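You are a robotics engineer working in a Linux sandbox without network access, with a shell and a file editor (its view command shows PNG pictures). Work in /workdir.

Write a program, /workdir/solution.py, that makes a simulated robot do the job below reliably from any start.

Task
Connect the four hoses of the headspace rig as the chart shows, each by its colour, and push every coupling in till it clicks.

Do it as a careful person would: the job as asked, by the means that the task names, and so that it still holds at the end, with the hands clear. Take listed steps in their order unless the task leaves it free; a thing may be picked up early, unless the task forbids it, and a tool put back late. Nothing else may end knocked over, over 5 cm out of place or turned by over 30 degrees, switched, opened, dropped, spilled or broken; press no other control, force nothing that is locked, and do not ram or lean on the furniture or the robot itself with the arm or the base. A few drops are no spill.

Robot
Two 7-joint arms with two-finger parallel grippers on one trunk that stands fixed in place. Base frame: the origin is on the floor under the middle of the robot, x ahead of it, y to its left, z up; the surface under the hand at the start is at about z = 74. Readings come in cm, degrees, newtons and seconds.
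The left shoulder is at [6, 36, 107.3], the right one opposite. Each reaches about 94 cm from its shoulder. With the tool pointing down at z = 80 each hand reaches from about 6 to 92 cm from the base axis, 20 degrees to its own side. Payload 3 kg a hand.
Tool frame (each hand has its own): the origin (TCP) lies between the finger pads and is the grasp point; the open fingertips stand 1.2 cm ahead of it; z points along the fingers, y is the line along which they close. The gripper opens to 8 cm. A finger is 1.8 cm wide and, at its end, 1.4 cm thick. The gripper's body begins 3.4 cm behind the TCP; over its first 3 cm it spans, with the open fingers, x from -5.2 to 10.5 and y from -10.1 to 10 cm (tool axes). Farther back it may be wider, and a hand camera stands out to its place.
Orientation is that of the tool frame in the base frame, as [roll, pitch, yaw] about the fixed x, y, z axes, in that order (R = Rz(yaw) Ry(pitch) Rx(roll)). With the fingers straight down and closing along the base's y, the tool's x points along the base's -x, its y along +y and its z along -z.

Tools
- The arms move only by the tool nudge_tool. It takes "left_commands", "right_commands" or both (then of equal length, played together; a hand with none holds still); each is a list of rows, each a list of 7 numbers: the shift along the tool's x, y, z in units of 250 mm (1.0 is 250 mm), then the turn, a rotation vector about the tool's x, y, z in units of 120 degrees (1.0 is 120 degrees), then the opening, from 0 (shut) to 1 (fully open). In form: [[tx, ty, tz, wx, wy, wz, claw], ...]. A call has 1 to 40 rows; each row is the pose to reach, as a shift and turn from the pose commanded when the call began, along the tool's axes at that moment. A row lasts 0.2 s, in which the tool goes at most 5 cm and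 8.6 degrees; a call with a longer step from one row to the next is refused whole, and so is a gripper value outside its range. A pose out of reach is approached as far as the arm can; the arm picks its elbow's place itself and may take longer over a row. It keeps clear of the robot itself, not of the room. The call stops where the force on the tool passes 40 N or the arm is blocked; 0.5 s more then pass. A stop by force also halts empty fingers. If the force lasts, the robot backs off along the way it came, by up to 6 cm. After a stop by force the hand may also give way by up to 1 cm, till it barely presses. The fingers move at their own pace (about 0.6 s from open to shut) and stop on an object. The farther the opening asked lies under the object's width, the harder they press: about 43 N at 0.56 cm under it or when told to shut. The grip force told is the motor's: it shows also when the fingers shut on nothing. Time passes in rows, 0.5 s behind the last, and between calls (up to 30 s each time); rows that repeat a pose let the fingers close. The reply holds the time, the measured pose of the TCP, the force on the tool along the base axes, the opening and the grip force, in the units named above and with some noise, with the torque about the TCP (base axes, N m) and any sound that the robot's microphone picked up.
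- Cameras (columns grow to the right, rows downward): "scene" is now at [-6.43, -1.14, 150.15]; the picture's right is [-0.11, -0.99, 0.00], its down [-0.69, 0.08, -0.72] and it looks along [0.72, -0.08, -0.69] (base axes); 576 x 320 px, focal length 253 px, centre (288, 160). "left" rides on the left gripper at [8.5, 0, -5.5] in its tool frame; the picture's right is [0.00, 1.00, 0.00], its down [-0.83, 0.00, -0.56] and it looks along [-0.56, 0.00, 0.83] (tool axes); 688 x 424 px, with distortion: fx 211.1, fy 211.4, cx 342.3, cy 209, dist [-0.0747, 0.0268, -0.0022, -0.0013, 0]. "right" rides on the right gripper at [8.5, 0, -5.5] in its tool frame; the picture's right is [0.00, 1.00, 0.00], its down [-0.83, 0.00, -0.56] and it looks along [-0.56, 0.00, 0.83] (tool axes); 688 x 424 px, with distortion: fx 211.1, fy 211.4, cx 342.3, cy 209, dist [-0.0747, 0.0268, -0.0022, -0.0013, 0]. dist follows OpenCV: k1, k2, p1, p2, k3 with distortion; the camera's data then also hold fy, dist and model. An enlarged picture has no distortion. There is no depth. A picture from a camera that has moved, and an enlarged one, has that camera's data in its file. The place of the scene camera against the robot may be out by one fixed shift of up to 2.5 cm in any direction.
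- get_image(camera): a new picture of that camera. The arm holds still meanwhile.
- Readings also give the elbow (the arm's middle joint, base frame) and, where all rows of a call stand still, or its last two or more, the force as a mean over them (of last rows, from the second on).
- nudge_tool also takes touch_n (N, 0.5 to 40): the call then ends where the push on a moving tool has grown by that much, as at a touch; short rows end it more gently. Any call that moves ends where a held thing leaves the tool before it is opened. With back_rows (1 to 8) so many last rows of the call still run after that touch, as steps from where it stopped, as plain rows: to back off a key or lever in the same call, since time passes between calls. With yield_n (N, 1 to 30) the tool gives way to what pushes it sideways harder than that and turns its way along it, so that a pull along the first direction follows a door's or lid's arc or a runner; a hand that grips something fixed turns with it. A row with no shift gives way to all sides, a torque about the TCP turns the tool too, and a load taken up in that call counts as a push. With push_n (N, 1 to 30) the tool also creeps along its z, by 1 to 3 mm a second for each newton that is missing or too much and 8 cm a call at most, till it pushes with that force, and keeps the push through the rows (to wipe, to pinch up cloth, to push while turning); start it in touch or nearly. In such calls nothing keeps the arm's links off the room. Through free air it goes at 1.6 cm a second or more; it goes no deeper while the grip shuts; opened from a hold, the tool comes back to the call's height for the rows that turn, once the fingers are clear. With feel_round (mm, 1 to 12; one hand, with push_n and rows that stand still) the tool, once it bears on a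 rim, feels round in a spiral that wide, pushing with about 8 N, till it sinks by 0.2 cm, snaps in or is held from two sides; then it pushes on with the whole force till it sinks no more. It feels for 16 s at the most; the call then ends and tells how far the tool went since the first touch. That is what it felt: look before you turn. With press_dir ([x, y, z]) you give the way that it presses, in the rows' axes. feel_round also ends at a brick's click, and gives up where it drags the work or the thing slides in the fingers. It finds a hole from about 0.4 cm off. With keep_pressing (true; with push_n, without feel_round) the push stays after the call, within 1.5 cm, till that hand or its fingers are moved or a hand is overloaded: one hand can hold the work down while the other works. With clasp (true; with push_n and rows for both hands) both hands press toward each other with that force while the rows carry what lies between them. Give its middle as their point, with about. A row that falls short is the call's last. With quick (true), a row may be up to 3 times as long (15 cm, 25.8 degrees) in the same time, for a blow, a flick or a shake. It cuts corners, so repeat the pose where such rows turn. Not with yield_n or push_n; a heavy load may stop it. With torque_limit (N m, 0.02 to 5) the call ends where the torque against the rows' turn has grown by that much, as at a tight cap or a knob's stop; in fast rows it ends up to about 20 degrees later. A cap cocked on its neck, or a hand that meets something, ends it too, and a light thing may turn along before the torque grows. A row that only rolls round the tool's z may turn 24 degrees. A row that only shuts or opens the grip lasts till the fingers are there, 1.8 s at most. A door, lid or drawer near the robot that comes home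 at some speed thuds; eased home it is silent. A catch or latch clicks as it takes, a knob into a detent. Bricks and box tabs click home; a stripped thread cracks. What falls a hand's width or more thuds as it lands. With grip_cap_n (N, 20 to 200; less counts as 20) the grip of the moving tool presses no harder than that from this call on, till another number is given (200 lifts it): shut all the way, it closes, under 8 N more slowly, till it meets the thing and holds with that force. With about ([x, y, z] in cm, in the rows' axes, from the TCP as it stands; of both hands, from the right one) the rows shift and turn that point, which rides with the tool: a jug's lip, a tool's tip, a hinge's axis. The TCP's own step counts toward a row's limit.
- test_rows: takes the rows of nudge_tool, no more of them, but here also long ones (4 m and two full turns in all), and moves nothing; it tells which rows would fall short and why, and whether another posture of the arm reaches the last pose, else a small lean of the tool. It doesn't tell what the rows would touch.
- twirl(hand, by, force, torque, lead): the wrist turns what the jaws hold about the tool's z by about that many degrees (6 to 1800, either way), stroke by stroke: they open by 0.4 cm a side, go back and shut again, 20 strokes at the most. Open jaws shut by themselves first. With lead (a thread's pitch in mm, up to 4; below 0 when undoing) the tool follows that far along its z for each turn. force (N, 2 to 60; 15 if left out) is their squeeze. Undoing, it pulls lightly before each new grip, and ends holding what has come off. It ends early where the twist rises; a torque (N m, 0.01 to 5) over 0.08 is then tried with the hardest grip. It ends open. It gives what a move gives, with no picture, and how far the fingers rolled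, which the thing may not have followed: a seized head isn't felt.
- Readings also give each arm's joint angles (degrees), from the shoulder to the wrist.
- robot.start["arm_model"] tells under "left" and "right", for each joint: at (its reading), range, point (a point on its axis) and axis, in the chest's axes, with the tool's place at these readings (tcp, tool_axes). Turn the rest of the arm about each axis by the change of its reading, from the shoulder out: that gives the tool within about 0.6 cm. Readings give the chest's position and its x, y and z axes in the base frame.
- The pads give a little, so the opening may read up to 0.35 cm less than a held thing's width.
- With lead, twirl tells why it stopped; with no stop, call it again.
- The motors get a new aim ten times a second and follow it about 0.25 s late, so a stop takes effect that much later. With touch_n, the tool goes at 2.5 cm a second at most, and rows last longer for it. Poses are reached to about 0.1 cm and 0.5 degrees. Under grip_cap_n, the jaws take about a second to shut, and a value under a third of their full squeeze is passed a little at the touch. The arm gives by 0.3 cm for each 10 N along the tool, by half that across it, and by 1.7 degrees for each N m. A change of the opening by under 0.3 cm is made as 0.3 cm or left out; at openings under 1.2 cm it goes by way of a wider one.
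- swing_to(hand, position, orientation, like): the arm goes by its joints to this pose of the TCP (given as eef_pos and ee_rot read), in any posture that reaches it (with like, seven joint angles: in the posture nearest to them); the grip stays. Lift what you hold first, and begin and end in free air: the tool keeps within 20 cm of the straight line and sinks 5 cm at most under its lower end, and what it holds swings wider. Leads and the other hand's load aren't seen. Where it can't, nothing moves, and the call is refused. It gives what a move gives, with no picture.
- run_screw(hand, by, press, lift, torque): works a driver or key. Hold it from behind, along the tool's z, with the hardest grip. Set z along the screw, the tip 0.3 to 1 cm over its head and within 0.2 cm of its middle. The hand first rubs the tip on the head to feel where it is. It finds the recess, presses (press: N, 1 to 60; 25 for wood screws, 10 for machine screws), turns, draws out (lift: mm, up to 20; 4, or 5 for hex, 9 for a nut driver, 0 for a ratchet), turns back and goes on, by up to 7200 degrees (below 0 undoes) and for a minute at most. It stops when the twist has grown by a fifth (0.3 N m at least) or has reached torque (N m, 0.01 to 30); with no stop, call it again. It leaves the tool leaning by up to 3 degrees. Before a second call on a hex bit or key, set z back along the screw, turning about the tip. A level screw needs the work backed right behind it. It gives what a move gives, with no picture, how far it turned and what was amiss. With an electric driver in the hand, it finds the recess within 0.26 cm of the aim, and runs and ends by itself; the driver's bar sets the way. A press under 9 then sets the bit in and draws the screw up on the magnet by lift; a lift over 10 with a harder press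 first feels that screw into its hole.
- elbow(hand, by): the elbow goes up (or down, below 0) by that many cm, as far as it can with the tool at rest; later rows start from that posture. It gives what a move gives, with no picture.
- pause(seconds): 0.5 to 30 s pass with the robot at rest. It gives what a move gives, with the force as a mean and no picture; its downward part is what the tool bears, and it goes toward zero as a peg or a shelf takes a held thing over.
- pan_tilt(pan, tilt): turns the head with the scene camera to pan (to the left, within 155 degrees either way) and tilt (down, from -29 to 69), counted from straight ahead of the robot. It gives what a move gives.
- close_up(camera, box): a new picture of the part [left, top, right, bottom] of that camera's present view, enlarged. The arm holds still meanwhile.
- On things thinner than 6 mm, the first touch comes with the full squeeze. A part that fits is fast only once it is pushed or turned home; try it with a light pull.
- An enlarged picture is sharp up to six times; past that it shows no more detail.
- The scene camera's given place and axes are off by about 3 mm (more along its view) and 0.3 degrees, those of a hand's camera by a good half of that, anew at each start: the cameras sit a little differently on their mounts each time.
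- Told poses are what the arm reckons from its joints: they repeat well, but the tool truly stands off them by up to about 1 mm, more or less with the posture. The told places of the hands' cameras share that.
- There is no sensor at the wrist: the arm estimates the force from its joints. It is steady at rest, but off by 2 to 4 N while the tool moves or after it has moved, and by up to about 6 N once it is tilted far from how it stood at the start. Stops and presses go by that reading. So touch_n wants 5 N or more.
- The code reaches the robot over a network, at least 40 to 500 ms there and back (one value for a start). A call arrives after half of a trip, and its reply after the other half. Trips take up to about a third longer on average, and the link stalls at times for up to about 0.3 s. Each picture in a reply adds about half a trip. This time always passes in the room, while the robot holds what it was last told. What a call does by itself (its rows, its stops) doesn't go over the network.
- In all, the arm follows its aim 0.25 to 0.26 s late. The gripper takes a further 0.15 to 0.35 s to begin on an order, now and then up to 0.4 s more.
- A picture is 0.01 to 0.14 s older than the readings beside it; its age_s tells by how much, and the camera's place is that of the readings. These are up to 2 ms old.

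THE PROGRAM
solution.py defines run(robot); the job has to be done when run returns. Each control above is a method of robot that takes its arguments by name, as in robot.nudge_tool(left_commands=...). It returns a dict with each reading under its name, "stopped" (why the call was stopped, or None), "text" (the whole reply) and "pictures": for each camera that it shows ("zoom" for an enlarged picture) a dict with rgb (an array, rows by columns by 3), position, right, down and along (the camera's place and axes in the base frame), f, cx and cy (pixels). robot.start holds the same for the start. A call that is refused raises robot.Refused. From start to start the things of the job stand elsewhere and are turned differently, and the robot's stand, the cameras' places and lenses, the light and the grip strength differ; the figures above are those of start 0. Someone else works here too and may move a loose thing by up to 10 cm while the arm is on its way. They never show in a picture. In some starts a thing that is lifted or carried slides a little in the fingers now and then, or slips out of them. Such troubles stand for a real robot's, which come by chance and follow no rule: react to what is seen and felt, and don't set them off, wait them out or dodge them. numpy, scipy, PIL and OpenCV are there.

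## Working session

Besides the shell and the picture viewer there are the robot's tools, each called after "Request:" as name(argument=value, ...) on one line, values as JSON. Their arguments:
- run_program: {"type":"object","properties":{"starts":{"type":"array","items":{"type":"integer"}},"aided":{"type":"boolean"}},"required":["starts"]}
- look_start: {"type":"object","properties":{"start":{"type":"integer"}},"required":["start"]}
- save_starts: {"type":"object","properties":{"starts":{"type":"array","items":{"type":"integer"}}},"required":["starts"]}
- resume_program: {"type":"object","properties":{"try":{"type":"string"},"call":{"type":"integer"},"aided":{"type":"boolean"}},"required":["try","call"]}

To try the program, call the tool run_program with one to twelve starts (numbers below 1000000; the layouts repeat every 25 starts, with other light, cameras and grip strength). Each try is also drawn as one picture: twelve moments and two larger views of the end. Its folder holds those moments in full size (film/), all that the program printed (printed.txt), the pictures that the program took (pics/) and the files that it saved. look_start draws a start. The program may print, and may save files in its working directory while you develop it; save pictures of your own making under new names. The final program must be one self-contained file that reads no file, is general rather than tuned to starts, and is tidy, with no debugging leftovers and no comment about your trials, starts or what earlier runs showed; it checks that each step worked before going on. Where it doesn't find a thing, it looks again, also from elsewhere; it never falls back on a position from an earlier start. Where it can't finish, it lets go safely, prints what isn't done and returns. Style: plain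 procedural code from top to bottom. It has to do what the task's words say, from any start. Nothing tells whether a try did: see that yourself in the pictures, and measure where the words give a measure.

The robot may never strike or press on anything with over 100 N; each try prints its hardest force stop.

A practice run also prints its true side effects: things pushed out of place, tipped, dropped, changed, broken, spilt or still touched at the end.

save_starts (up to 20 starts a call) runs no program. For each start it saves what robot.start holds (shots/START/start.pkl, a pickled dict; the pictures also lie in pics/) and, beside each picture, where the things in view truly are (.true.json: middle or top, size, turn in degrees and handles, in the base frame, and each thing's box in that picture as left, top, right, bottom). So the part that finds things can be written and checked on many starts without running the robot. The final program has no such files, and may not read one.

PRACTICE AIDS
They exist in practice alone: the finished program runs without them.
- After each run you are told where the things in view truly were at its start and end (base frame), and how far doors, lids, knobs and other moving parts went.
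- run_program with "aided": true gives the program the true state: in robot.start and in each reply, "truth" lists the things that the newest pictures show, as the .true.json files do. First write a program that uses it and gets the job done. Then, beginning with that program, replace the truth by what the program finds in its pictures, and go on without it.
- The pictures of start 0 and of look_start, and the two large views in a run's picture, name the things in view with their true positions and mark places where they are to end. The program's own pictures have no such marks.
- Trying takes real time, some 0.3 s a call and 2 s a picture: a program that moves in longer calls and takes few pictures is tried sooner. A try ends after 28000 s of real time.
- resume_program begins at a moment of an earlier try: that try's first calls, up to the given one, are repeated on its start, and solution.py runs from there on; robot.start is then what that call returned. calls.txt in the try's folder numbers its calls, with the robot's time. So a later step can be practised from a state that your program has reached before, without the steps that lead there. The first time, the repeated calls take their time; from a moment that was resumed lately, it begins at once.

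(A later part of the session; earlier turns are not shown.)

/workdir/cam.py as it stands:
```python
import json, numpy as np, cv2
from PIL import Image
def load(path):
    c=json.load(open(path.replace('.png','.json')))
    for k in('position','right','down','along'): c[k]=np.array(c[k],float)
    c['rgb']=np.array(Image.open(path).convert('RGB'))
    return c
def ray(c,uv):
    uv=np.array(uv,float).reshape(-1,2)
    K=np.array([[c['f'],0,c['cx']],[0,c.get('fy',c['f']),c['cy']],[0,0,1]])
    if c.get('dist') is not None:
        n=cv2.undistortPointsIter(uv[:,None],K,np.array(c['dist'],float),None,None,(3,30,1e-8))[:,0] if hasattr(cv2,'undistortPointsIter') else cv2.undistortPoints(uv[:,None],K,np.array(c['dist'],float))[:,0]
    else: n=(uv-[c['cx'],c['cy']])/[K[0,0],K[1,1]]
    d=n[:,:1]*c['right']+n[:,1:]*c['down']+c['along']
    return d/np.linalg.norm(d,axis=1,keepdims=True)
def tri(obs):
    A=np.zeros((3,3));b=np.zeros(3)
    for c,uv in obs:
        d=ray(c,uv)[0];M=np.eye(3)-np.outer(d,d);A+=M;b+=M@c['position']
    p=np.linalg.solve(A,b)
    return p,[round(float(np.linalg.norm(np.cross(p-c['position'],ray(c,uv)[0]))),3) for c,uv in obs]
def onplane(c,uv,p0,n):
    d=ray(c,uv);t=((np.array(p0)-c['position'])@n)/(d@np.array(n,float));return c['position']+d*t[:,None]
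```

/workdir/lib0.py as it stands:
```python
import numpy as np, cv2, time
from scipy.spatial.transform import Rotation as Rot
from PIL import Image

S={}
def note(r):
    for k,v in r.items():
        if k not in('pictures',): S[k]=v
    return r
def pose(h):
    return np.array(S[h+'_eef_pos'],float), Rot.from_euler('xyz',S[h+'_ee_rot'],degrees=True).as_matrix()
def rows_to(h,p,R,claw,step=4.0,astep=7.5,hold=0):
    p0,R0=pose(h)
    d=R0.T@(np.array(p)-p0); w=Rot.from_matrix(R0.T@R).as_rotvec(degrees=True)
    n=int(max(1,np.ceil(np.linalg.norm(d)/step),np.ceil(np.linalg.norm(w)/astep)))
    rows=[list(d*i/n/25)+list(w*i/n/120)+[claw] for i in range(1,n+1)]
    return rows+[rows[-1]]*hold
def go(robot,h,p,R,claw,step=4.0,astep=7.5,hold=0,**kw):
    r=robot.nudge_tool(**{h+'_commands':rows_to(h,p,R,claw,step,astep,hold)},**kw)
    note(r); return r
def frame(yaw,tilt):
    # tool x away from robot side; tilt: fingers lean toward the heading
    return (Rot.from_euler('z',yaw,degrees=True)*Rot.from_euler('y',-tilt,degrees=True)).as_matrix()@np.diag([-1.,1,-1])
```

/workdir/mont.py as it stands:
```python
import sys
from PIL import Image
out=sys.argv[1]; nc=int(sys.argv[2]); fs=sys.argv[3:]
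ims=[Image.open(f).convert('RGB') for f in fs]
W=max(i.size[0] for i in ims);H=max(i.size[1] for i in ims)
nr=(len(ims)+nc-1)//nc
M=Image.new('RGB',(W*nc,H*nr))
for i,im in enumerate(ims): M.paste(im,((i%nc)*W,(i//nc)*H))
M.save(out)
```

Request:
run_program(starts=[0], aided=true)

```text
start 0: the program ran to its end; ended at 9 s after 8 calls; force stops 0; side effects: none; picture: runs/004_start0/film.png
truly, at the start (base frame, cm): blue hose middle [53.9, -17.5, 74.4]; blue hose coupling middle [65.3, -11.7, 74.7], turned -86.0 degrees; blue hose coupling middle [66.0, -21.7, 74.7], turned -86.0 degrees; green hose middle [53.9, 13.4, 74.5]; green hose coupling middle [66.6, 14.7, 74.7], turned -107.0 degrees; green hose coupling middle [63.9, 5.0, 74.7], turned -109.0 degrees; yellow hose middle [58.3, 8.1, 74.4]; yellow hose coupling middle [71.2, 8.6, 74.7], turned -111.0 degrees; yellow hose coupling middle [67.6, -0.7, 74.7], turned -111.0 degrees; red hose middle [57.2, -40.6, 74.4]; red hose coupling middle [67.1, -32.3, 74.7], turned -73.0 degrees; red hose coupling middle [70.1, -41.8, 74.7], turned -73.0 degrees; square flacon middle [65.0, -56.5, 78.5], turned -90.0 degrees
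truly, at the end (base frame, cm): blue hose middle [53.9, -17.5, 74.4]; blue hose coupling middle [65.3, -11.7, 74.7], turned -86.0 degrees; blue hose coupling middle [66.0, -21.7, 74.7], turned -86.0 degrees; green hose middle [53.9, 13.4, 74.5]; green hose coupling middle [66.6, 14.7, 74.7], turned -107.0 degrees; green hose coupling middle [63.9, 5.0, 74.7], turned -109.0 degrees; yellow hose middle [58.3, 8.1, 74.4]; yellow hose coupling middle [71.2, 8.6, 74.7], turned -111.0 degrees; yellow hose coupling middle [67.6, -0.7, 74.7], turned -111.0 degrees; red hose middle [57.2, -40.6, 74.4]; red hose coupling middle [67.1, -32.3, 74.7], turned -73.0 degrees; red hose coupling middle [70.1, -41.8, 74.7], turned -73.0 degrees; square flacon middle [65.0, -56.5, 78.5], turned -90.0 degrees; leather sleeve middle [55.0, -57.5, 75.8], turned -90.0 degrees; dip tube pump middle [72.0, -64.5, 79.8], turned -90.0 degrees; blue neck insert middle [61.0, -65.5, 74.7], turned -90.0 degrees
t: 5.4
left_eef_pos: [58.06, 15.0, 103.99]
left_ee_rot: [180.0, 45.2, 89.8]
left_wrist_force: [-0.6, 4.4, 0.4]
left_ft_torque: [-0.28, -0.26, 0.02]
left_width: 8.0
left_gripper_force: 0.0
left_joint angles: [26.2, 2.8, -15.2, 125.7, 56.8, 57.5, -113.9]
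left_elbow: [15.5, 33.72, 138.49]
right_eef_pos: [59.99, -25.0, 91.97]
right_ee_rot: [-179.9, -0.2, 179.9]
right_wrist_force: [-0.1, -0.8, -0.5]
right_ft_torque: [-0.03, -0.01, 0.08]
right_width: 1.63
right_gripper_force: 0.1
right_joint angles: [6.8, 12.7, 4.7, 126.4, -1.6, 41.2, 12.7]
right_elbow: [20.8, -33.52, 136.3]
left joints allow a turn about the tool's z of: [90.0, -230.0]
chest position: [0.01, -0.03, 107.31]
chest axes: [[1.0, 0.0, 0.0], [0.0, 1.0, 0.0001], [0.0, -0.0001, 1.0]]
head pan, tilt: [-6.5, 43.8]
t: 8.6
left_eef_pos: [78.86, 38.03, 100.16]
left_ee_rot: [-180.0, 30.0, 90.1]
left_wrist_force: [-2.3, 2.5, 0.1]
left_ft_torque: [-0.19, -0.27, 0.23]
left_width: 8.0
left_gripper_force: 0.1
left_joint angles: [6.5, 42.2, -23.1, 71.0, 45.3, 80.7, -114.3]
left_elbow: [33.0, 36.2, 125.59]
right_eef_pos: [59.99, -25.01, 91.97]
right_ee_rot: [-179.9, -0.3, 179.9]
right_wrist_force: [-0.2, -0.7, -0.7]
right_ft_torque: [0.05, -0.05, 0.16]
right_width: 1.63
right_gripper_force: 0.1
right_joint angles: [6.8, 12.8, 4.7, 126.4, -1.6, 41.2, 12.7]
right_elbow: [20.8, -33.52, 136.3]
left joints allow a turn about the tool's z of: [100.0, -240.0]
chest position: [0.01, -0.02, 107.31]
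chest axes: [[1.0, 0.0, 0.0], [0.0, 1.0, 0.0], [0.0, 0.0, 1.0]]
head pan, tilt: [-6.5, 43.8]
```

```bash
cd /workdir; ls runs/004_start0/pics | grep png; P=runs/004_start0/pics; python3 mont.py tmp/m.png 2 $(ls $P/*.png | grep -v 000_)
```

```text
000_left.png
000_right.png
000_scene.png
004_left.png
005_zoom.png
006_right.png
008_left.png
009_zoom.png
```

View /workdir/tmp/m.png

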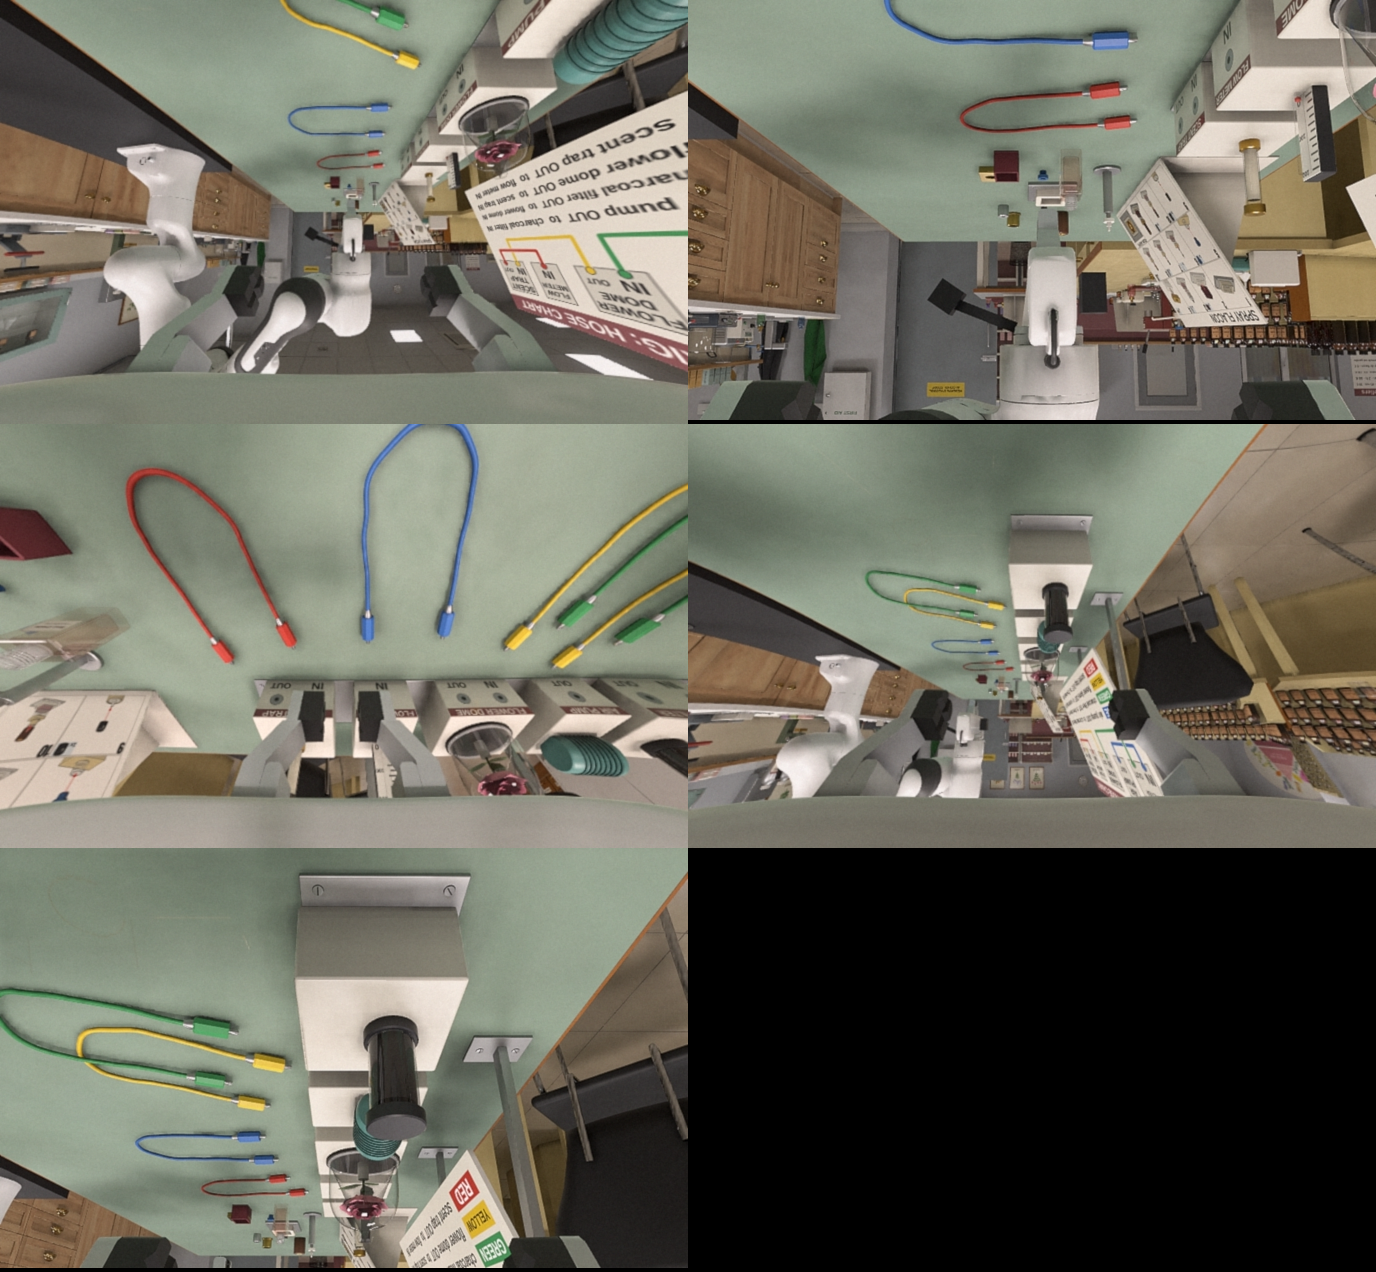

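```bash
cd /workdir; python3 -c "
from cam import *
np.set_printoptions(precision=2,suppress=True)
P='runs/004_start0/pics/'
a=load(P+'005_zoom.png');b=load(P+'009_zoom.png')
Y=np.array([0,1.,0])
print('cam',onplane(a,[(240,300),(255,279),(277,294),(263,316),(328,325),(314,345),(411,345),(411,400),(312,400)],[0,-25,0],Y)-[60,-25,92])
print('body',onplane(a,[(341,255),(384,255),(336,340),(390,340)],[0,-16,0],Y)-[60,-25,92])
print('box top',onplane(b,[(296,131),(467,131)],[0,0,81.1],np.array([0,0,1.])))
print('dome',onplane(b,[(326,316),(400,316),(329,400),(398,400)],[0,-4.7,81.1],Y))
print('filter',onplane(b,[(363,185),(417,185),(368,275),(427,275)],[0,22.4,81.1],Y))
print('chart',onplane(b,[(471,304),(400,400)],[0,13,81.1],Y))
c=load('runs/003_start0/pics/003_zoom.png')
for x in (88,90,92): print(onplane(c,[(134,313),(478,292),(96,38),(481,24)],[x,0,0],np.array([1.,0,0])))
d=load(P+'004_left.png')
print(tri([(c,(478,292)),(d,(466,188))]))
print(tri([(c,(134,313)),(b,(471,304))]))
print(tri([(c,(289,147)),(d,(627,274))]))
s2=load('runs/003_start0/pics/005_zoom.png')
print('tops',onplane(s2,[(88,14),(270,25),(424,12)],[81.5,0,0],np.array([1.,0,0])))
"
python3 - <<'EOF'
from PIL import Image
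im=Image.open('/workdir/runs/004_start0/pics/005_zoom.png').crop((210,200,430,420)).resize((880,880),Image.LANCZOS)
im2=Image.open('/workdir/runs/004_start0/pics/006_right.png').crop((234,220,454,424)).resize((880,816),Image.LANCZOS)
M=Image.new('RGB',(1760,880));M.paste(im,(0,0));M.paste(im2,(880,0));M.save('/workdir/tmp/m.png')
EOF
```

```text
cam [[-11.14   0.     6.67]
 [ -9.81   0.     4.73]
 [ -7.75   0.     6.12]
 [ -8.99   0.     8.13]
 [ -3.03   0.     8.95]
 [ -4.3    0.    10.74]
 [  4.49   0.    10.75]
 [  4.37   0.    15.55]
 [ -4.45   0.    15.53]]
body [[-1.85  9.    3.81]
 [ 1.45  9.    3.82]
 [-2.24  9.   10.21]
 [ 1.78  9.   10.21]]
box top [[76.08 27.82 81.1 ]
 [86.75 27.82 81.1 ]]
dome [[77.05 -4.7  81.6 ]
 [86.68 -4.7  81.6 ]
 [77.56 -4.7  92.2 ]
 [85.79 -4.7  92.2 ]]
filter [[80.53 22.4  81.15]
 [84.51 22.4  81.15]
 [80.69 22.4  88.49]
 [84.6  22.4  88.49]]
chart [[90.33 13.   86.86]
 [83.61 13.   95.03]]
[[ 88.    16.5   89.86]
 [ 88.   -25.43  89.79]
 [ 88.    14.58 120.85]
 [ 88.   -23.11 120.81]]
[[ 90.    16.87  88.59]
 [ 90.   -25.95  88.51]
 [ 90.    14.91 120.23]
 [ 90.   -23.58 120.19]]
[[ 92.    17.25  87.31]
 [ 92.   -26.46  87.23]
 [ 92.    15.24 119.61]
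 [ 92.   -24.04 119.56]]
(array([ 90.29, -26.2 ,  87.46]), [0.736, 0.736])
(array([89.25, 16.82, 88.66]), [0.344, 0.344])
(array([ 96.38,  -3.45, 105.62]), [0.009, 0.009])
tops [[ 81.5   -4.88  92.7 ]
 [ 81.5  -19.05  90.63]
 [ 81.5  -31.33  90.91]]
```

View /workdir/tmp/m.png

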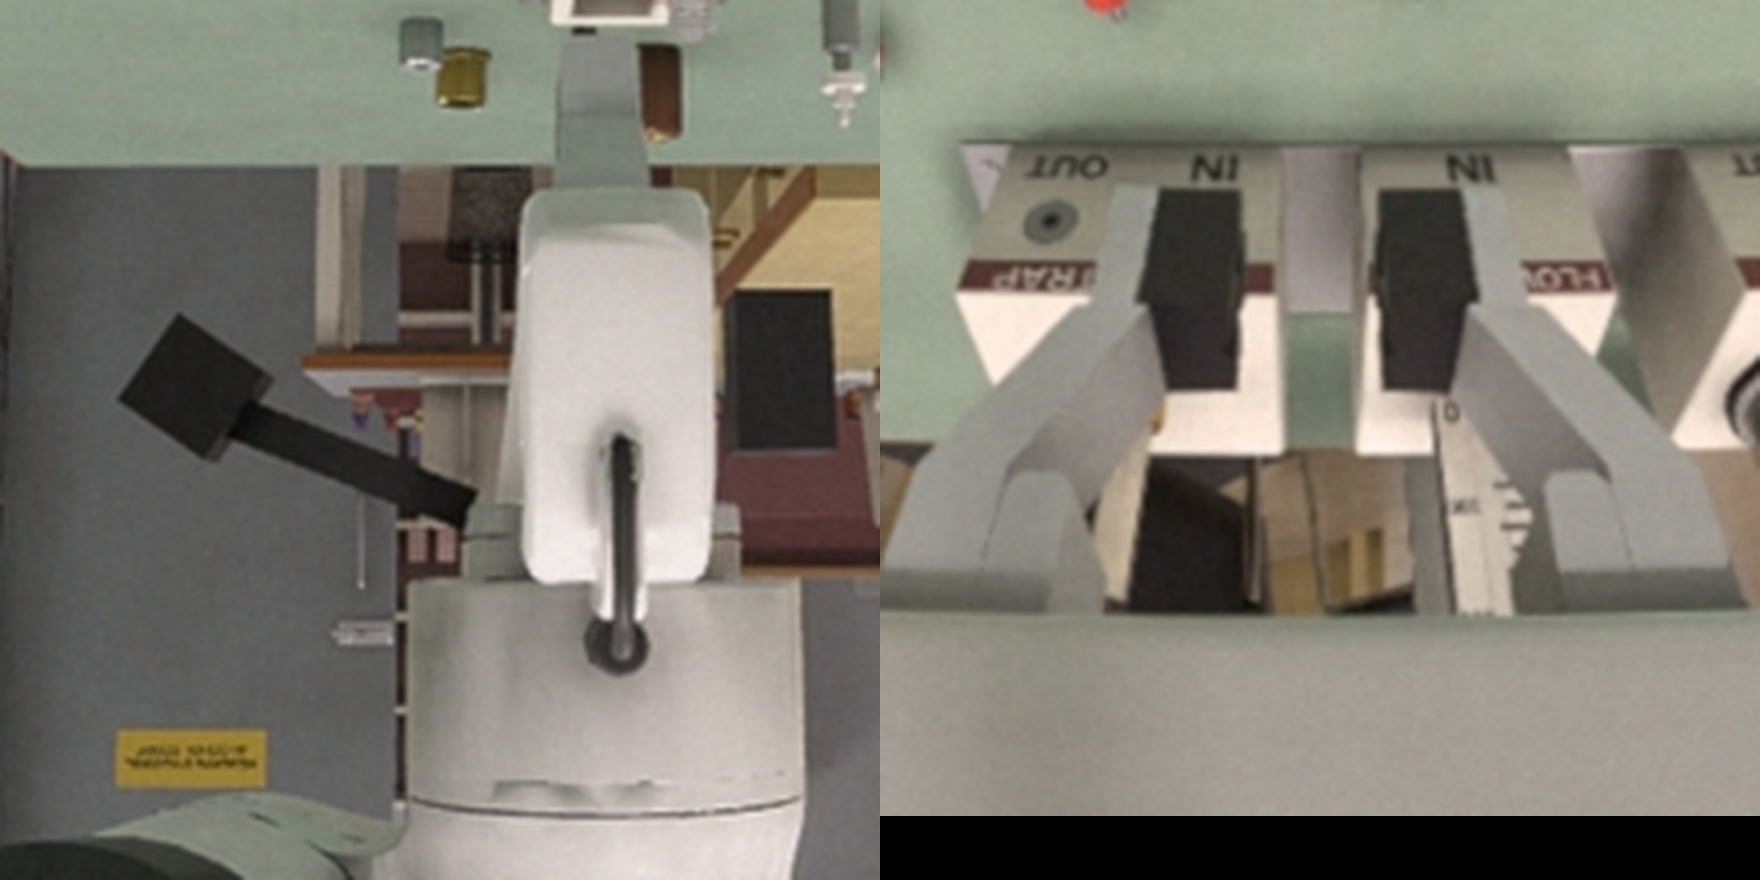

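```bash
cd /workdir; python3 -c "
import json,pickle,numpy as np
np.set_printoptions(precision=1,suppress=True,linewidth=200)
for i in range(13):
    T={}
    for c in('scene','left','right'):
        for t in json.load(open(f'shots/{i}/pics/000_{c}.true.json'))['things']:
            T[(t['name'],tuple(t['centre']))]=t
    s=pickle.load(open(f'shots/{i}/start.pkl','rb'))
    fl=[t for t in T.values() if 'flacon' in t['name']]
    print(i,'flacon',[(t['centre'],t['yaw']) for t in fl],s['left_eef_pos'],s['right_eef_pos'],s['head pan, tilt'],s['pictures']['scene']['f'],s['pictures']['left']['f'],s['pictures']['right']['f'],s['chest position'])
    print('   ',[(t['name'][0],t['centre'],t['yaw']+90) for t in T.values() if 'coupling' in t['name']])
print(set(k[0] for k in T))
"

```

```text
0 flacon [([65.0, -56.5, 78.5], -90.0)] [51.06, 13.91, 110.04] [58.49, -34.81, 114.9] [-6.5, 43.8] 253.4 211.1 211.1 [0.01, -0.02, 107.31]
    [('b', [65.3, -11.7, 74.7], 4.0), ('b', [66.0, -21.7, 74.7], 4.0), ('g', [66.6, 14.7, 74.7], -17.0), ('g', [63.9, 5.0, 74.7], -19.0), ('y', [71.2, 8.6, 74.7], -21.0), ('y', [67.6, -0.7, 74.7], -21.0), ('r', [67.1, -32.3, 74.7], 17.0), ('r', [70.1, -41.8, 74.7], 17.0)]
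1 flacon [] [59.13, 23.14, 112.6] [48.26, -25.42, 110.96] [-8.4, 44.7] 198.5 211.1 211.1 [0.01, 0.01, 107.31]
    [('b', [65.1, -7.3, 74.7], -32.0), ('b', [59.8, -15.8, 74.7], -32.0), ('g', [68.3, 31.9, 74.7], -12.0), ('g', [66.3, 22.1, 74.7], -12.0), ('y', [70.1, 13.3, 74.7], -30.0), ('y', [65.1, 4.7, 74.7], -30.0), ('r', [63.8, -28.6, 74.7], 24.0), ('r', [67.8, -37.8, 74.7], 24.0)]
2 flacon [] [33.37, 3.78, 114.0] [38.9, -34.15, 120.62] [-17.2, 46.9] 227.2 211.1 211.1 [-0.01, 0.02, 107.3]
    [('b', [65.5, -19.3, 74.7], -29.0), ('b', [60.6, -28.1, 74.7], -29.0), ('g', [71.0, 16.1, 74.7], -15.0), ('g', [68.3, 6.5, 74.7], -15.0), ('y', [65.0, -1.9, 74.7], -27.0), ('y', [60.5, -10.8, 74.7], -27.0), ('r', [58.9, -34.7, 74.7], -31.0), ('r', [53.7, -43.2, 74.7], -31.0)]
3 flacon [] [55.77, 24.36, 118.37] [52.37, -29.19, 112.38] [0.2, 43.6] 210.8 211.1 211.1 [0.0, -0.02, 107.29]
    [('b', [66.9, -6.3, 74.7], -32.0), ('b', [61.7, -14.3, 74.7], -30.0), ('g', [62.2, 23.9, 74.7], 15.0), ('g', [64.8, 14.3, 74.7], 15.0), ('y', [64.4, 9.9, 74.7], 15.0), ('y', [66.6, 3.1, 74.8], 24.0), ('r', [70.0, -26.2, 74.7], 4.0), ('r', [70.7, -36.2, 74.7], 4.0)]
4 flacon [] [58.61, 20.82, 110.33] [55.04, -29.02, 117.5] [-13.3, 46.6] 224.3 211.1 211.1 [0.01, 0.01, 107.3]
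    [('b', [69.9, -1.2, 74.7], -11.0), ('b', [69.0, -11.2, 74.7], -9.0), ('g', [59.6, 19.6, 74.7], 17.0), ('g', [62.5, 10.0, 74.7], 17.0), ('y', [66.5, -8.4, 74.7], -31.0), ('y', [61.1, -13.1, 74.7], -18.0), ('r', [64.1, -30.0, 74.7], 30.0), ('r', [69.1, -38.7, 74.7], 30.0)]
5 flacon [([65.0, -56.5, 78.5], -90.0)] [54.47, 16.23, 111.51] [57.75, -33.37, 114.93] [1.2, 44.7] 194.9 211.1 211.1 [0.01, -0.01, 107.29]
    [('b', [63.4, 2.6, 74.7], 2.0), ('b', [63.6, -7.4, 74.7], 2.0), ('g', [67.3, 26.8, 74.7], -6.0), ('g', [66.2, 16.8, 74.7], -6.0), ('y', [70.0, 8.3, 74.7], 5.0), ('y', [70.9, -1.7, 74.7], 5.0), ('r', [61.7, -25.4, 74.7], 7.0), ('r', [62.9, -35.3, 74.7], 7.0)]
6 flacon [] [33.17, 5.11, 112.42] [47.36, -42.07, 119.77] [-15.8, 46.7] 220.4 211.1 211.1 [-0.0, 0.01, 107.29]
    [('b', [69.5, -18.2, 74.7], -3.0), ('b', [68.9, -28.2, 74.7], -3.0), ('g', [61.2, 15.9, 74.7], -9.0), ('g', [59.6, 6.0, 74.7], -9.0), ('y', [63.5, -0.4, 74.7], 16.0), ('y', [66.2, -10.0, 74.7], 16.0), ('r', [61.6, -39.2, 74.7], 21.0), ('r', [65.2, -48.5, 74.7], 21.0)]
7 flacon [] [61.96, 26.71, 111.86] [58.22, -23.26, 114.7] [2.5, 46.5] 234.0 211.1 211.1 [0.0, -0.01, 107.31]
    [('b', [62.4, -8.7, 74.7], 1.0), ('b', [62.6, -18.7, 74.7], 1.0), ('g', [58.8, 26.1, 74.7], 32.0), ('g', [64.1, 17.6, 74.8], 31.0), ('y', [68.3, 7.7, 74.7], -24.0), ('y', [64.1, -1.4, 74.7], -25.0), ('r', [62.4, -28.1, 74.7], -26.0), ('r', [58.0, -37.0, 74.7], -26.0)]
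8 flacon [] [61.0, 24.6, 109.83] [59.23, -23.42, 116.84] [-2.1, 43.1] 202.7 211.1 211.1 [-0.02, 0.01, 107.29]
    [('b', [65.2, -5.9, 74.7], 35.0), ('b', [70.9, -14.1, 74.7], 36.0), ('g', [63.4, 30.7, 74.7], 23.0), ('g', [67.3, 21.5, 74.7], 23.0), ('y', [66.1, 9.3, 74.7], -2.0), ('y', [65.7, -0.7, 74.7], -2.0), ('r', [68.0, -24.4, 74.8], -6.0), ('r', [67.7, -31.9, 74.7], 1.0)]
9 flacon [([65.0, -51.5, 78.5], -90.0)] [58.83, 25.26, 118.75] [57.05, -30.27, 111.33] [3.9, 44.9] 245.3 211.1 211.1 [0.0, 0.01, 107.29]
    [('b', [66.9, -5.0, 74.7], -36.0), ('b', [61.3, -12.9, 74.7], -29.0), ('g', [66.0, 29.7, 74.7], 2.0), ('g', [66.3, 19.7, 74.7], 2.0), ('y', [60.4, 10.1, 74.7], 31.0), ('y', [64.4, 3.9, 74.8], 39.0), ('r', [65.7, -24.4, 74.7], -30.0), ('r', [60.7, -33.1, 74.7], -30.0)]
10 flacon [] [57.77, 17.76, 115.34] [53.39, -29.99, 119.91] [2.4, 43.7] 207.5 211.1 211.1 [-0.01, -0.01, 107.3]
    [('b', [62.3, -11.1, 74.8], 2.0), ('b', [63.8, -19.6, 74.8], 4.0), ('g', [64.1, 29.4, 74.7], -17.0), ('g', [61.1, 19.8, 74.7], -17.0), ('y', [69.8, 7.0, 74.7], -32.0), ('y', [64.5, -1.5, 74.7], -32.0), ('r', [70.6, -19.8, 74.7], -36.0), ('r', [64.8, -28.0, 74.7], -34.0)]
11 flacon [] [66.35, 10.49, 111.24] [42.8, -29.47, 117.77] [-6.8, 44.8] 198.0 211.1 211.1 [-0.0, 0.0, 107.31]
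    [('b', [61.6, -1.1, 74.7], -7.0), ('b', [60.4, -11.1, 74.8], -8.0), ('g', [63.5, 24.9, 74.7], -10.0), ('g', [61.8, 15.0, 74.7], -10.0), ('y', [71.7, -8.2, 74.7], -15.0), ('y', [69.0, -17.9, 74.7], -15.0), ('r', [63.2, -32.5, 74.7], -15.0), ('r', [60.6, -42.2, 74.7], -15.0)]
12 flacon [] [33.41, 3.41, 116.71] [48.86, -35.62, 117.36] [-8.8, 44.2] 265.0 211.1 211.1 [-0.01, -0.01, 107.29]
    [('b', [68.3, -5.0, 74.7], -16.0), ('b', [63.2, -15.1, 74.8], -21.0), ('g', [63.8, 5.2, 74.7], -23.0), ('g', [60.1, -4.3, 74.8], -25.0), ('y', [63.3, -0.1, 74.9], 11.0), ('y', [64.3, -8.7, 74.7], 12.0), ('r', [63.3, -32.9, 74.7], 26.0), ('r', [67.7, -41.9, 74.7], 26.0)]
{'blue hose coupling', 'green hose coupling', 'yellow hose', 'red hose', 'blue hose', 'yellow hose coupling', 'green hose', 'red hose coupling'}
```

```bash
cd /workdir; cat lib0.py > solution.py; cat >> solution.py <<'EOF'
LOG=open('log.txt','w')
def log(*a): print(*a,file=LOG,flush=True)
def brief(tag,r,h):
    extra=[l for l in r['text'].split('\n') if not l.startswith(('left_','right_','chest','head','t:','left j','right j'))]
    log(tag,r['t'],r[h+'_eef_pos'],r[h+'_ee_rot'],'F',r[h+'_wrist_force'],'w',r[h+'_width'],r[h+'_gripper_force'],r['stopped'],extra)
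PY=[25.2,19.6,9.8,-1.9,-7.5,-19.25,-29.0,-34.6]
def cps(r,col):
    return [t for t in r['truth'] if t['name']==col+' hose coupling']
def run(robot):
    note(robot.start)
    T=20
    go(robot,'left',[50,45,100],frame(0,0),1)
    for h,col,k,port in [('right','red',0,5),('right','red',1,7)]:
        go(robot,h,[52,-30,100],frame(0,0),0.4)
        r=robot.get_image(camera=h)
        cs=sorted(cps(r,col),key=lambda t:t['centre'][2]*100-t['centre'][1]*(1 if k==0 else 0))
        log(cs)
        c=cs[0]; yaw=c['yaw']+90; u=np.array([np.cos(np.radians(yaw)),np.sin(np.radians(yaw)),0])
        p=np.array(c['centre'])-u*1.0; p[2]=75.6
        brief('above',go(robot,h,p+[0,0,5],frame(yaw,T),0.4),h)
        robot.close_up(camera=h,box=[242,150,442,350])
        brief('down',go(robot,h,p,frame(yaw,T),0.4,step=1,touch_n=8),h)
        robot.close_up(camera=h,box=[242,150,442,350])
        r=note(robot.nudge_tool(**{h+'_commands':[[0]*6+[0]]*3})); brief('shut',r,h)
        r=robot.close_up(camera=h,box=[242,150,442,350]); log(cps(r,col))
        brief('up',go(robot,h,p+[0,0,5],frame(yaw,T),0,step=1.5),h)
        r=robot.close_up(camera=h,box=[242,150,442,350]); log(cps(r,col))
        q=np.array([76.0-3.6,PY[port],78.2+0.85])
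        brief('front',go(robot,h,q+[-4,0,0],frame(0,T),0,step=2),h)
        r=robot.close_up(camera=h,box=[242,150,442,350]); log(cps(r,col))
        r=robot.get_image(camera=h); log(cps(r,col))
        brief('near',go(robot,h,q+[-0.5,0,0],frame(0,T),0,step=1),h)
        r=robot.close_up(camera=h,box=[242,150,442,350]); log(cps(r,col))
        for i in range(10):
            r=go(robot,h,pose(h)[0]*[1,0,0]+q*[0,1,1]+[0.25,0,0],frame(0,T),0,step=0.25,hold=2); brief('push',r,h)
            if r['stopped'] or r[h+'_wrist_force'][0]<-30: break
        r=robot.close_up(camera=h,box=[242,150,442,350]); log(cps(r,col))
        r=note(robot.nudge_tool(**{h+'_commands':[[0]*6+[0.4]]*3})); brief('open',r,h)
        brief('away',go(robot,h,pose(h)[0]+[-2,0,6],frame(0,T),0.4,step=2),h)
        r=robot.get_image(camera=h); log(cps(r,col))
    go(robot,h,[52,-30,100],frame(0,0),0.4)
    r=robot.get_image(camera=h)
EOF
```

```text
(no output)
```

Request:
run_program(starts=[0], aided=true)

```text
start 0: the program ran to its end; ended at 67 s after 61 calls; force stops 0; side effects: none; picture: runs/005_start0/film.png
truly, at the start (base frame, cm): blue hose middle [53.9, -17.5, 74.4]; blue hose coupling middle [65.3, -11.7, 74.7], turned -86.0 degrees; blue hose coupling middle [66.0, -21.7, 74.7], turned -86.0 degrees; green hose middle [53.9, 13.4, 74.5]; green hose coupling middle [66.6, 14.7, 74.7], turned -107.0 degrees; green hose coupling middle [63.9, 5.0, 74.7], turned -109.0 degrees; yellow hose middle [58.3, 8.1, 74.4]; yellow hose coupling middle [71.2, 8.6, 74.7], turned -111.0 degrees; yellow hose coupling middle [67.6, -0.7, 74.7], turned -111.0 degrees; red hose middle [57.2, -40.6, 74.4]; red hose coupling middle [67.1, -32.3, 74.7], turned -73.0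 degrees; red hose coupling middle [70.1, -41.8, 74.7], turned -73.0 degrees; square flacon middle [65.0, -56.5, 78.5], turned -90.0 degrees
truly, at the end (base frame, cm): blue hose middle [53.9, -17.5, 74.4]; blue hose coupling middle [65.3, -11.7, 74.7], turned -86.0 degrees; blue hose coupling middle [66.0, -21.7, 74.7], turned -86.0 degrees; green hose middle [53.9, 13.4, 74.5]; green hose coupling middle [66.6, 14.7, 74.7], turned -107.0 degrees; green hose coupling middle [63.9, 5.0, 74.7], turned -109.0 degrees; yellow hose middle [58.3, 8.1, 74.4]; yellow hose coupling middle [71.2, 8.6, 74.7], turned -111.0 degrees; yellow hose coupling middle [67.6, -0.7, 74.7], turned -111.0 degrees; red hose middle [63.0, -26.7, 76.2]; red hose coupling middle [74.4, -19.0, 78.2], turned -90.0 degrees; red hose coupling middle [74.4, -34.4, 78.2], turned -89.0 degrees; leather sleeve middle [55.0, -57.5, 75.8], turned -90.0 degrees; square flacon middle [65.0, -56.5, 78.5], turned -90.0 degrees; gold shoulder plate middle [52.0, -65.5, 74.6], turned -90.0 degrees; dip tube pump middle [72.0, -64.5, 79.8], turned -90.0 degrees
```

```bash
cd /workdir; R=runs/005_start0; sed -e "s/'name': 'red hose coupling', //g; s/'size': \[1.5, 1.5, 5.2\], //g; s/, 'box': \[[^]]*\]//g; s/, 'foot_top_z': \[[^]]*\]//g" $R/log.txt | cut -c1-260; python3 mont.py tmp/m.png 3 $(ls $R/pics/*.png | grep -v 000_ | head -12)
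```

```text
[{'centre': [67.1, -32.3, 74.7], 'yaw': -73.0, 'tilt': 90}, {'centre': [70.1, -41.8, 74.7], 'yaw': -73.0, 'tilt': 90}]
above 6.2 [66.22, -32.65, 80.63] [179.8, 20.0, -163.0] F [0.5, -1.8, -2.3] w 3.23 0.0 None []
down 8.9 [66.14, -32.6, 75.57] [-179.7, 19.9, -162.8] F [1.0, 0.0, -0.9] w 3.23 0.1 None []
shut 10.6 [66.12, -32.6, 75.55] [-179.7, 19.9, -162.8] F [1.0, 0.0, -0.8] w 1.4 43.0 None []
[{'centre': [67.1, -32.3, 74.8], 'yaw': -73.0, 'tilt': 90}, {'centre': [70.1, -41.8, 74.7], 'yaw': -73.0, 'tilt': 90}]
up 12.2 [66.06, -32.6, 80.64] [179.8, 20.1, -163.0] F [-0.4, 0.3, -1.4] w 1.4 43.5 None []
[{'centre': [67.1, -32.3, 79.8], 'yaw': -73.0, 'tilt': 90}, {'centre': [70.1, -41.9, 74.8], 'yaw': -73.0, 'tilt': 90}]
front 14.3 [68.52, -19.33, 78.97] [-179.6, 19.9, -179.9] F [0.3, 0.1, -1.7] w 1.4 42.6 None []
[{'centre': [69.5, -19.2, 78.2], 'yaw': -90.0, 'tilt': 90}, {'centre': [70.3, -41.2, 74.7], 'yaw': -120.0, 'tilt': 90}]
[{'centre': [69.5, -19.2, 78.2], 'yaw': -90.0, 'tilt': 90}, {'centre': [70.3, -41.2, 74.7], 'yaw': -120.0, 'tilt': 90}]
near 15.8 [71.82, -19.18, 79.11] [179.8, 20.0, 179.9] F [-1.4, -1.0, -2.3] w 1.4 43.4 None []
[{'centre': [72.8, -19.1, 78.3], 'yaw': -90.0, 'tilt': 90}, {'centre': [70.3, -41.0, 74.7], 'yaw': -124.0, 'tilt': 90}]
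push 17.3 [72.12, -19.25, 79.08] [179.8, 20.0, 180.0] F [-0.3, -0.8, -0.8] w 1.4 43.0 None []
push 18.7 [72.37, -19.25, 79.06] [179.8, 20.0, 180.0] F [0.5, 0.5, -2.1] w 1.4 43.0 None []
push 20.1 [72.5, -19.1, 79.05] [-179.7, 19.9, -179.6] F [-3.5, 2.1, -2.1] w 1.4 42.8 None []
push 21.4 [72.61, -19.1, 79.01] [-179.7, 20.2, -179.8] F [-7.4, 4.4, -0.5] w 1.4 43.1 None []
push 22.8 [72.77, -19.09, 79.03] [179.6, 19.9, 179.8] F [-11.0, 6.1, 1.3] w 1.4 42.6 None []
push 24.2 [72.81, -19.12, 79.03] [-179.9, 20.0, -179.7] F [-14.2, 7.0, 1.2] w 1.4 43.2 None []
push 25.6 [72.91, -19.11, 79.03] [-180.0, 19.9, -179.9] F [-20.2, 9.1, 3.2] w 1.4 42.9 None []
push 27.0 [72.92, -19.14, 79.04] [180.0, 19.6, -179.6] F [-23.9, 10.9, 1.4] w 1.4 42.3 None []
push 28.3 [73.26, -19.14, 79.02] [179.9, 20.0, -179.7] F [-20.3, 12.4, 0.9] w 1.4 43.4 None ['heard: snap']
push 29.7 [73.38, -19.11, 79.01] [179.7, 19.9, 179.8] F [-25.1, 14.7, 2.1] w 1.4 43.0 None []
[{'centre': [74.4, -19.0, 78.2], 'yaw': -90.0, 'tilt': 90}, {'centre': [70.4, -40.9, 74.7], 'yaw': -126.0, 'tilt': 90}]
open 31.8 [73.45, -19.13, 78.99] [179.7, 19.9, 179.8] F [1.0, 0.8, -1.1] w 3.2 0.1 None []
away 33.2 [72.24, -20.19, 85.06] [-179.8, 20.5, 178.5] F [0.9, -0.6, -2.5] w 3.2 0.1 None []
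[{'centre': [74.4, -19.0, 78.2], 'yaw': -89.0, 'tilt': 90}, {'centre': [70.4, -40.9, 74.7], 'yaw': -126.0, 'tilt': 90}]
[{'centre': [70.4, -40.9, 74.7], 'yaw': -126.0, 'tilt': 90}, {'centre': [74.4, -19.0, 78.2], 'yaw': -89.0, 'tilt': 90}]
above 37.7 [69.53, -40.22, 80.6] [-179.9, 19.7, 144.0] F [0.8, -0.4, -0.8] w 3.2 0.0 None []
down 40.3 [69.65, -40.31, 75.55] [-179.9, 19.9, 144.1] F [-0.9, -0.5, 0.0] w 3.2 0.0 None []
shut 42.0 [69.66, -40.32, 75.57] [179.9, 20.2, 144.0] F [-1.1, -1.1, -0.6] w 1.4 42.7 None []
[{'centre': [74.4, -19.0, 78.2], 'yaw': -89.0, 'tilt': 90}, {'centre': [70.4, -40.8, 74.8], 'yaw': -126.0, 'tilt': 90}]
up 43.5 [69.6, -40.32, 80.57] [-179.9, 19.8, 144.1] F [-1.0, -0.7, -2.0] w 1.4 43.3 None []
[{'centre': [74.4, -19.0, 78.2], 'yaw': -89.0, 'tilt': 90}, {'centre': [70.4, -40.8, 79.8], 'yaw': -126.0, 'tilt': 90}]
front 45.2 [68.43, -34.6, 79.02] [179.9, 20.2, 179.8] F [0.6, -2.1, -1.0] w 1.4 43.3 None []
[{'centre': [74.4, -19.0, 78.2], 'yaw': -89.0, 'tilt': 90}, {'centre': [69.3, -34.6, 78.2], 'yaw': -90.0, 'tilt': 90}]
[{'centre': [74.4, -19.0, 78.2], 'yaw': -89.0, 'tilt': 90}, {'centre': [69.4, -34.6, 78.3], 'yaw': -90.0, 'tilt': 90}]
near 46.8 [71.82, -34.58, 79.0] [179.9, 20.0, -179.7] F [-0.6, -0.4, -0.8] w 1.4 42.6 None []
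[{'centre': [74.4, -19.0, 78.2], 'yaw': -89.0, 'tilt': 90}, {'centre': [72.8, -34.5, 78.2], 'yaw': -90.0, 'tilt': 90}]
push 48.2 [72.1, -34.59, 79.07] [-179.5, 20.0, -180.0] F [0.0, 0.3, -2.1] w 1.4 43.3 None []
push 49.6 [72.38, -34.6, 79.11] [179.9, 20.1, 179.8] F [-1.4, -1.6, -1.7] w 1.4 43.0 None []
push 51.0 [72.62, -34.56, 79.01] [179.8, 19.6, -179.6] F [-2.7, 1.3, -1.6] w 1.4 43.0 None []
push 52.4 [72.7, -34.4, 79.01] [179.8, 19.9, -179.7] F [-6.3, 3.9, -2.0] w 1.4 43.4 None []
push 53.8 [72.75, -34.39, 79.02] [-179.8, 20.0, -179.9] F [-11.1, 5.0, -1.9] w 1.4 43.1 None []
push 55.1 [72.87, -34.4, 79.0] [-180.0, 19.9, -179.6] F [-16.7, 9.2, 0.9] w 1.4 42.9 None []
push 56.5 [72.98, -34.42, 79.02] [179.8, 19.5, -179.8] F [-18.6, 12.2, 1.2] w 1.4 42.9 None []
push 57.9 [73.19, -34.41, 78.97] [-180.0, 20.3, -179.8] F [-19.6, 15.2, 0.4] w 1.4 43.3 None []
push 59.3 [73.28, -34.44, 79.0] [179.7, 19.9, -179.7] F [-23.9, 19.2, 2.2] w 1.4 42.8 None []
push 60.6 [73.45, -34.43, 79.03] [180.0, 19.6, -179.8] F [-23.6, 21.6, 0.3] w 1.4 43.3 None ['heard: snap']
[{'centre': [74.4, -19.0, 78.2], 'yaw': -90.0, 'tilt': 91}, {'centre': [74.4, -34.4, 78.2], 'yaw': -89.0, 'tilt': 89}]
open 63.2 [73.45, -34.41, 79.02] [180.0, 19.7, -179.8] F [0.3, -0.7, 0.8] w 3.2 0.1 None []
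away 64.5 [72.24, -35.65, 85.32] [-179.5, 20.9, 178.3] F [1.0, 0.1, -1.7] w 3.2 0.1 None []
[{'centre': [74.4, -19.0, 78.2], 'yaw': -90.0, 'tilt': 91}, {'centre': [74.4, -34.4, 78.2], 'yaw': -89.0, 'tilt': 90}]
```

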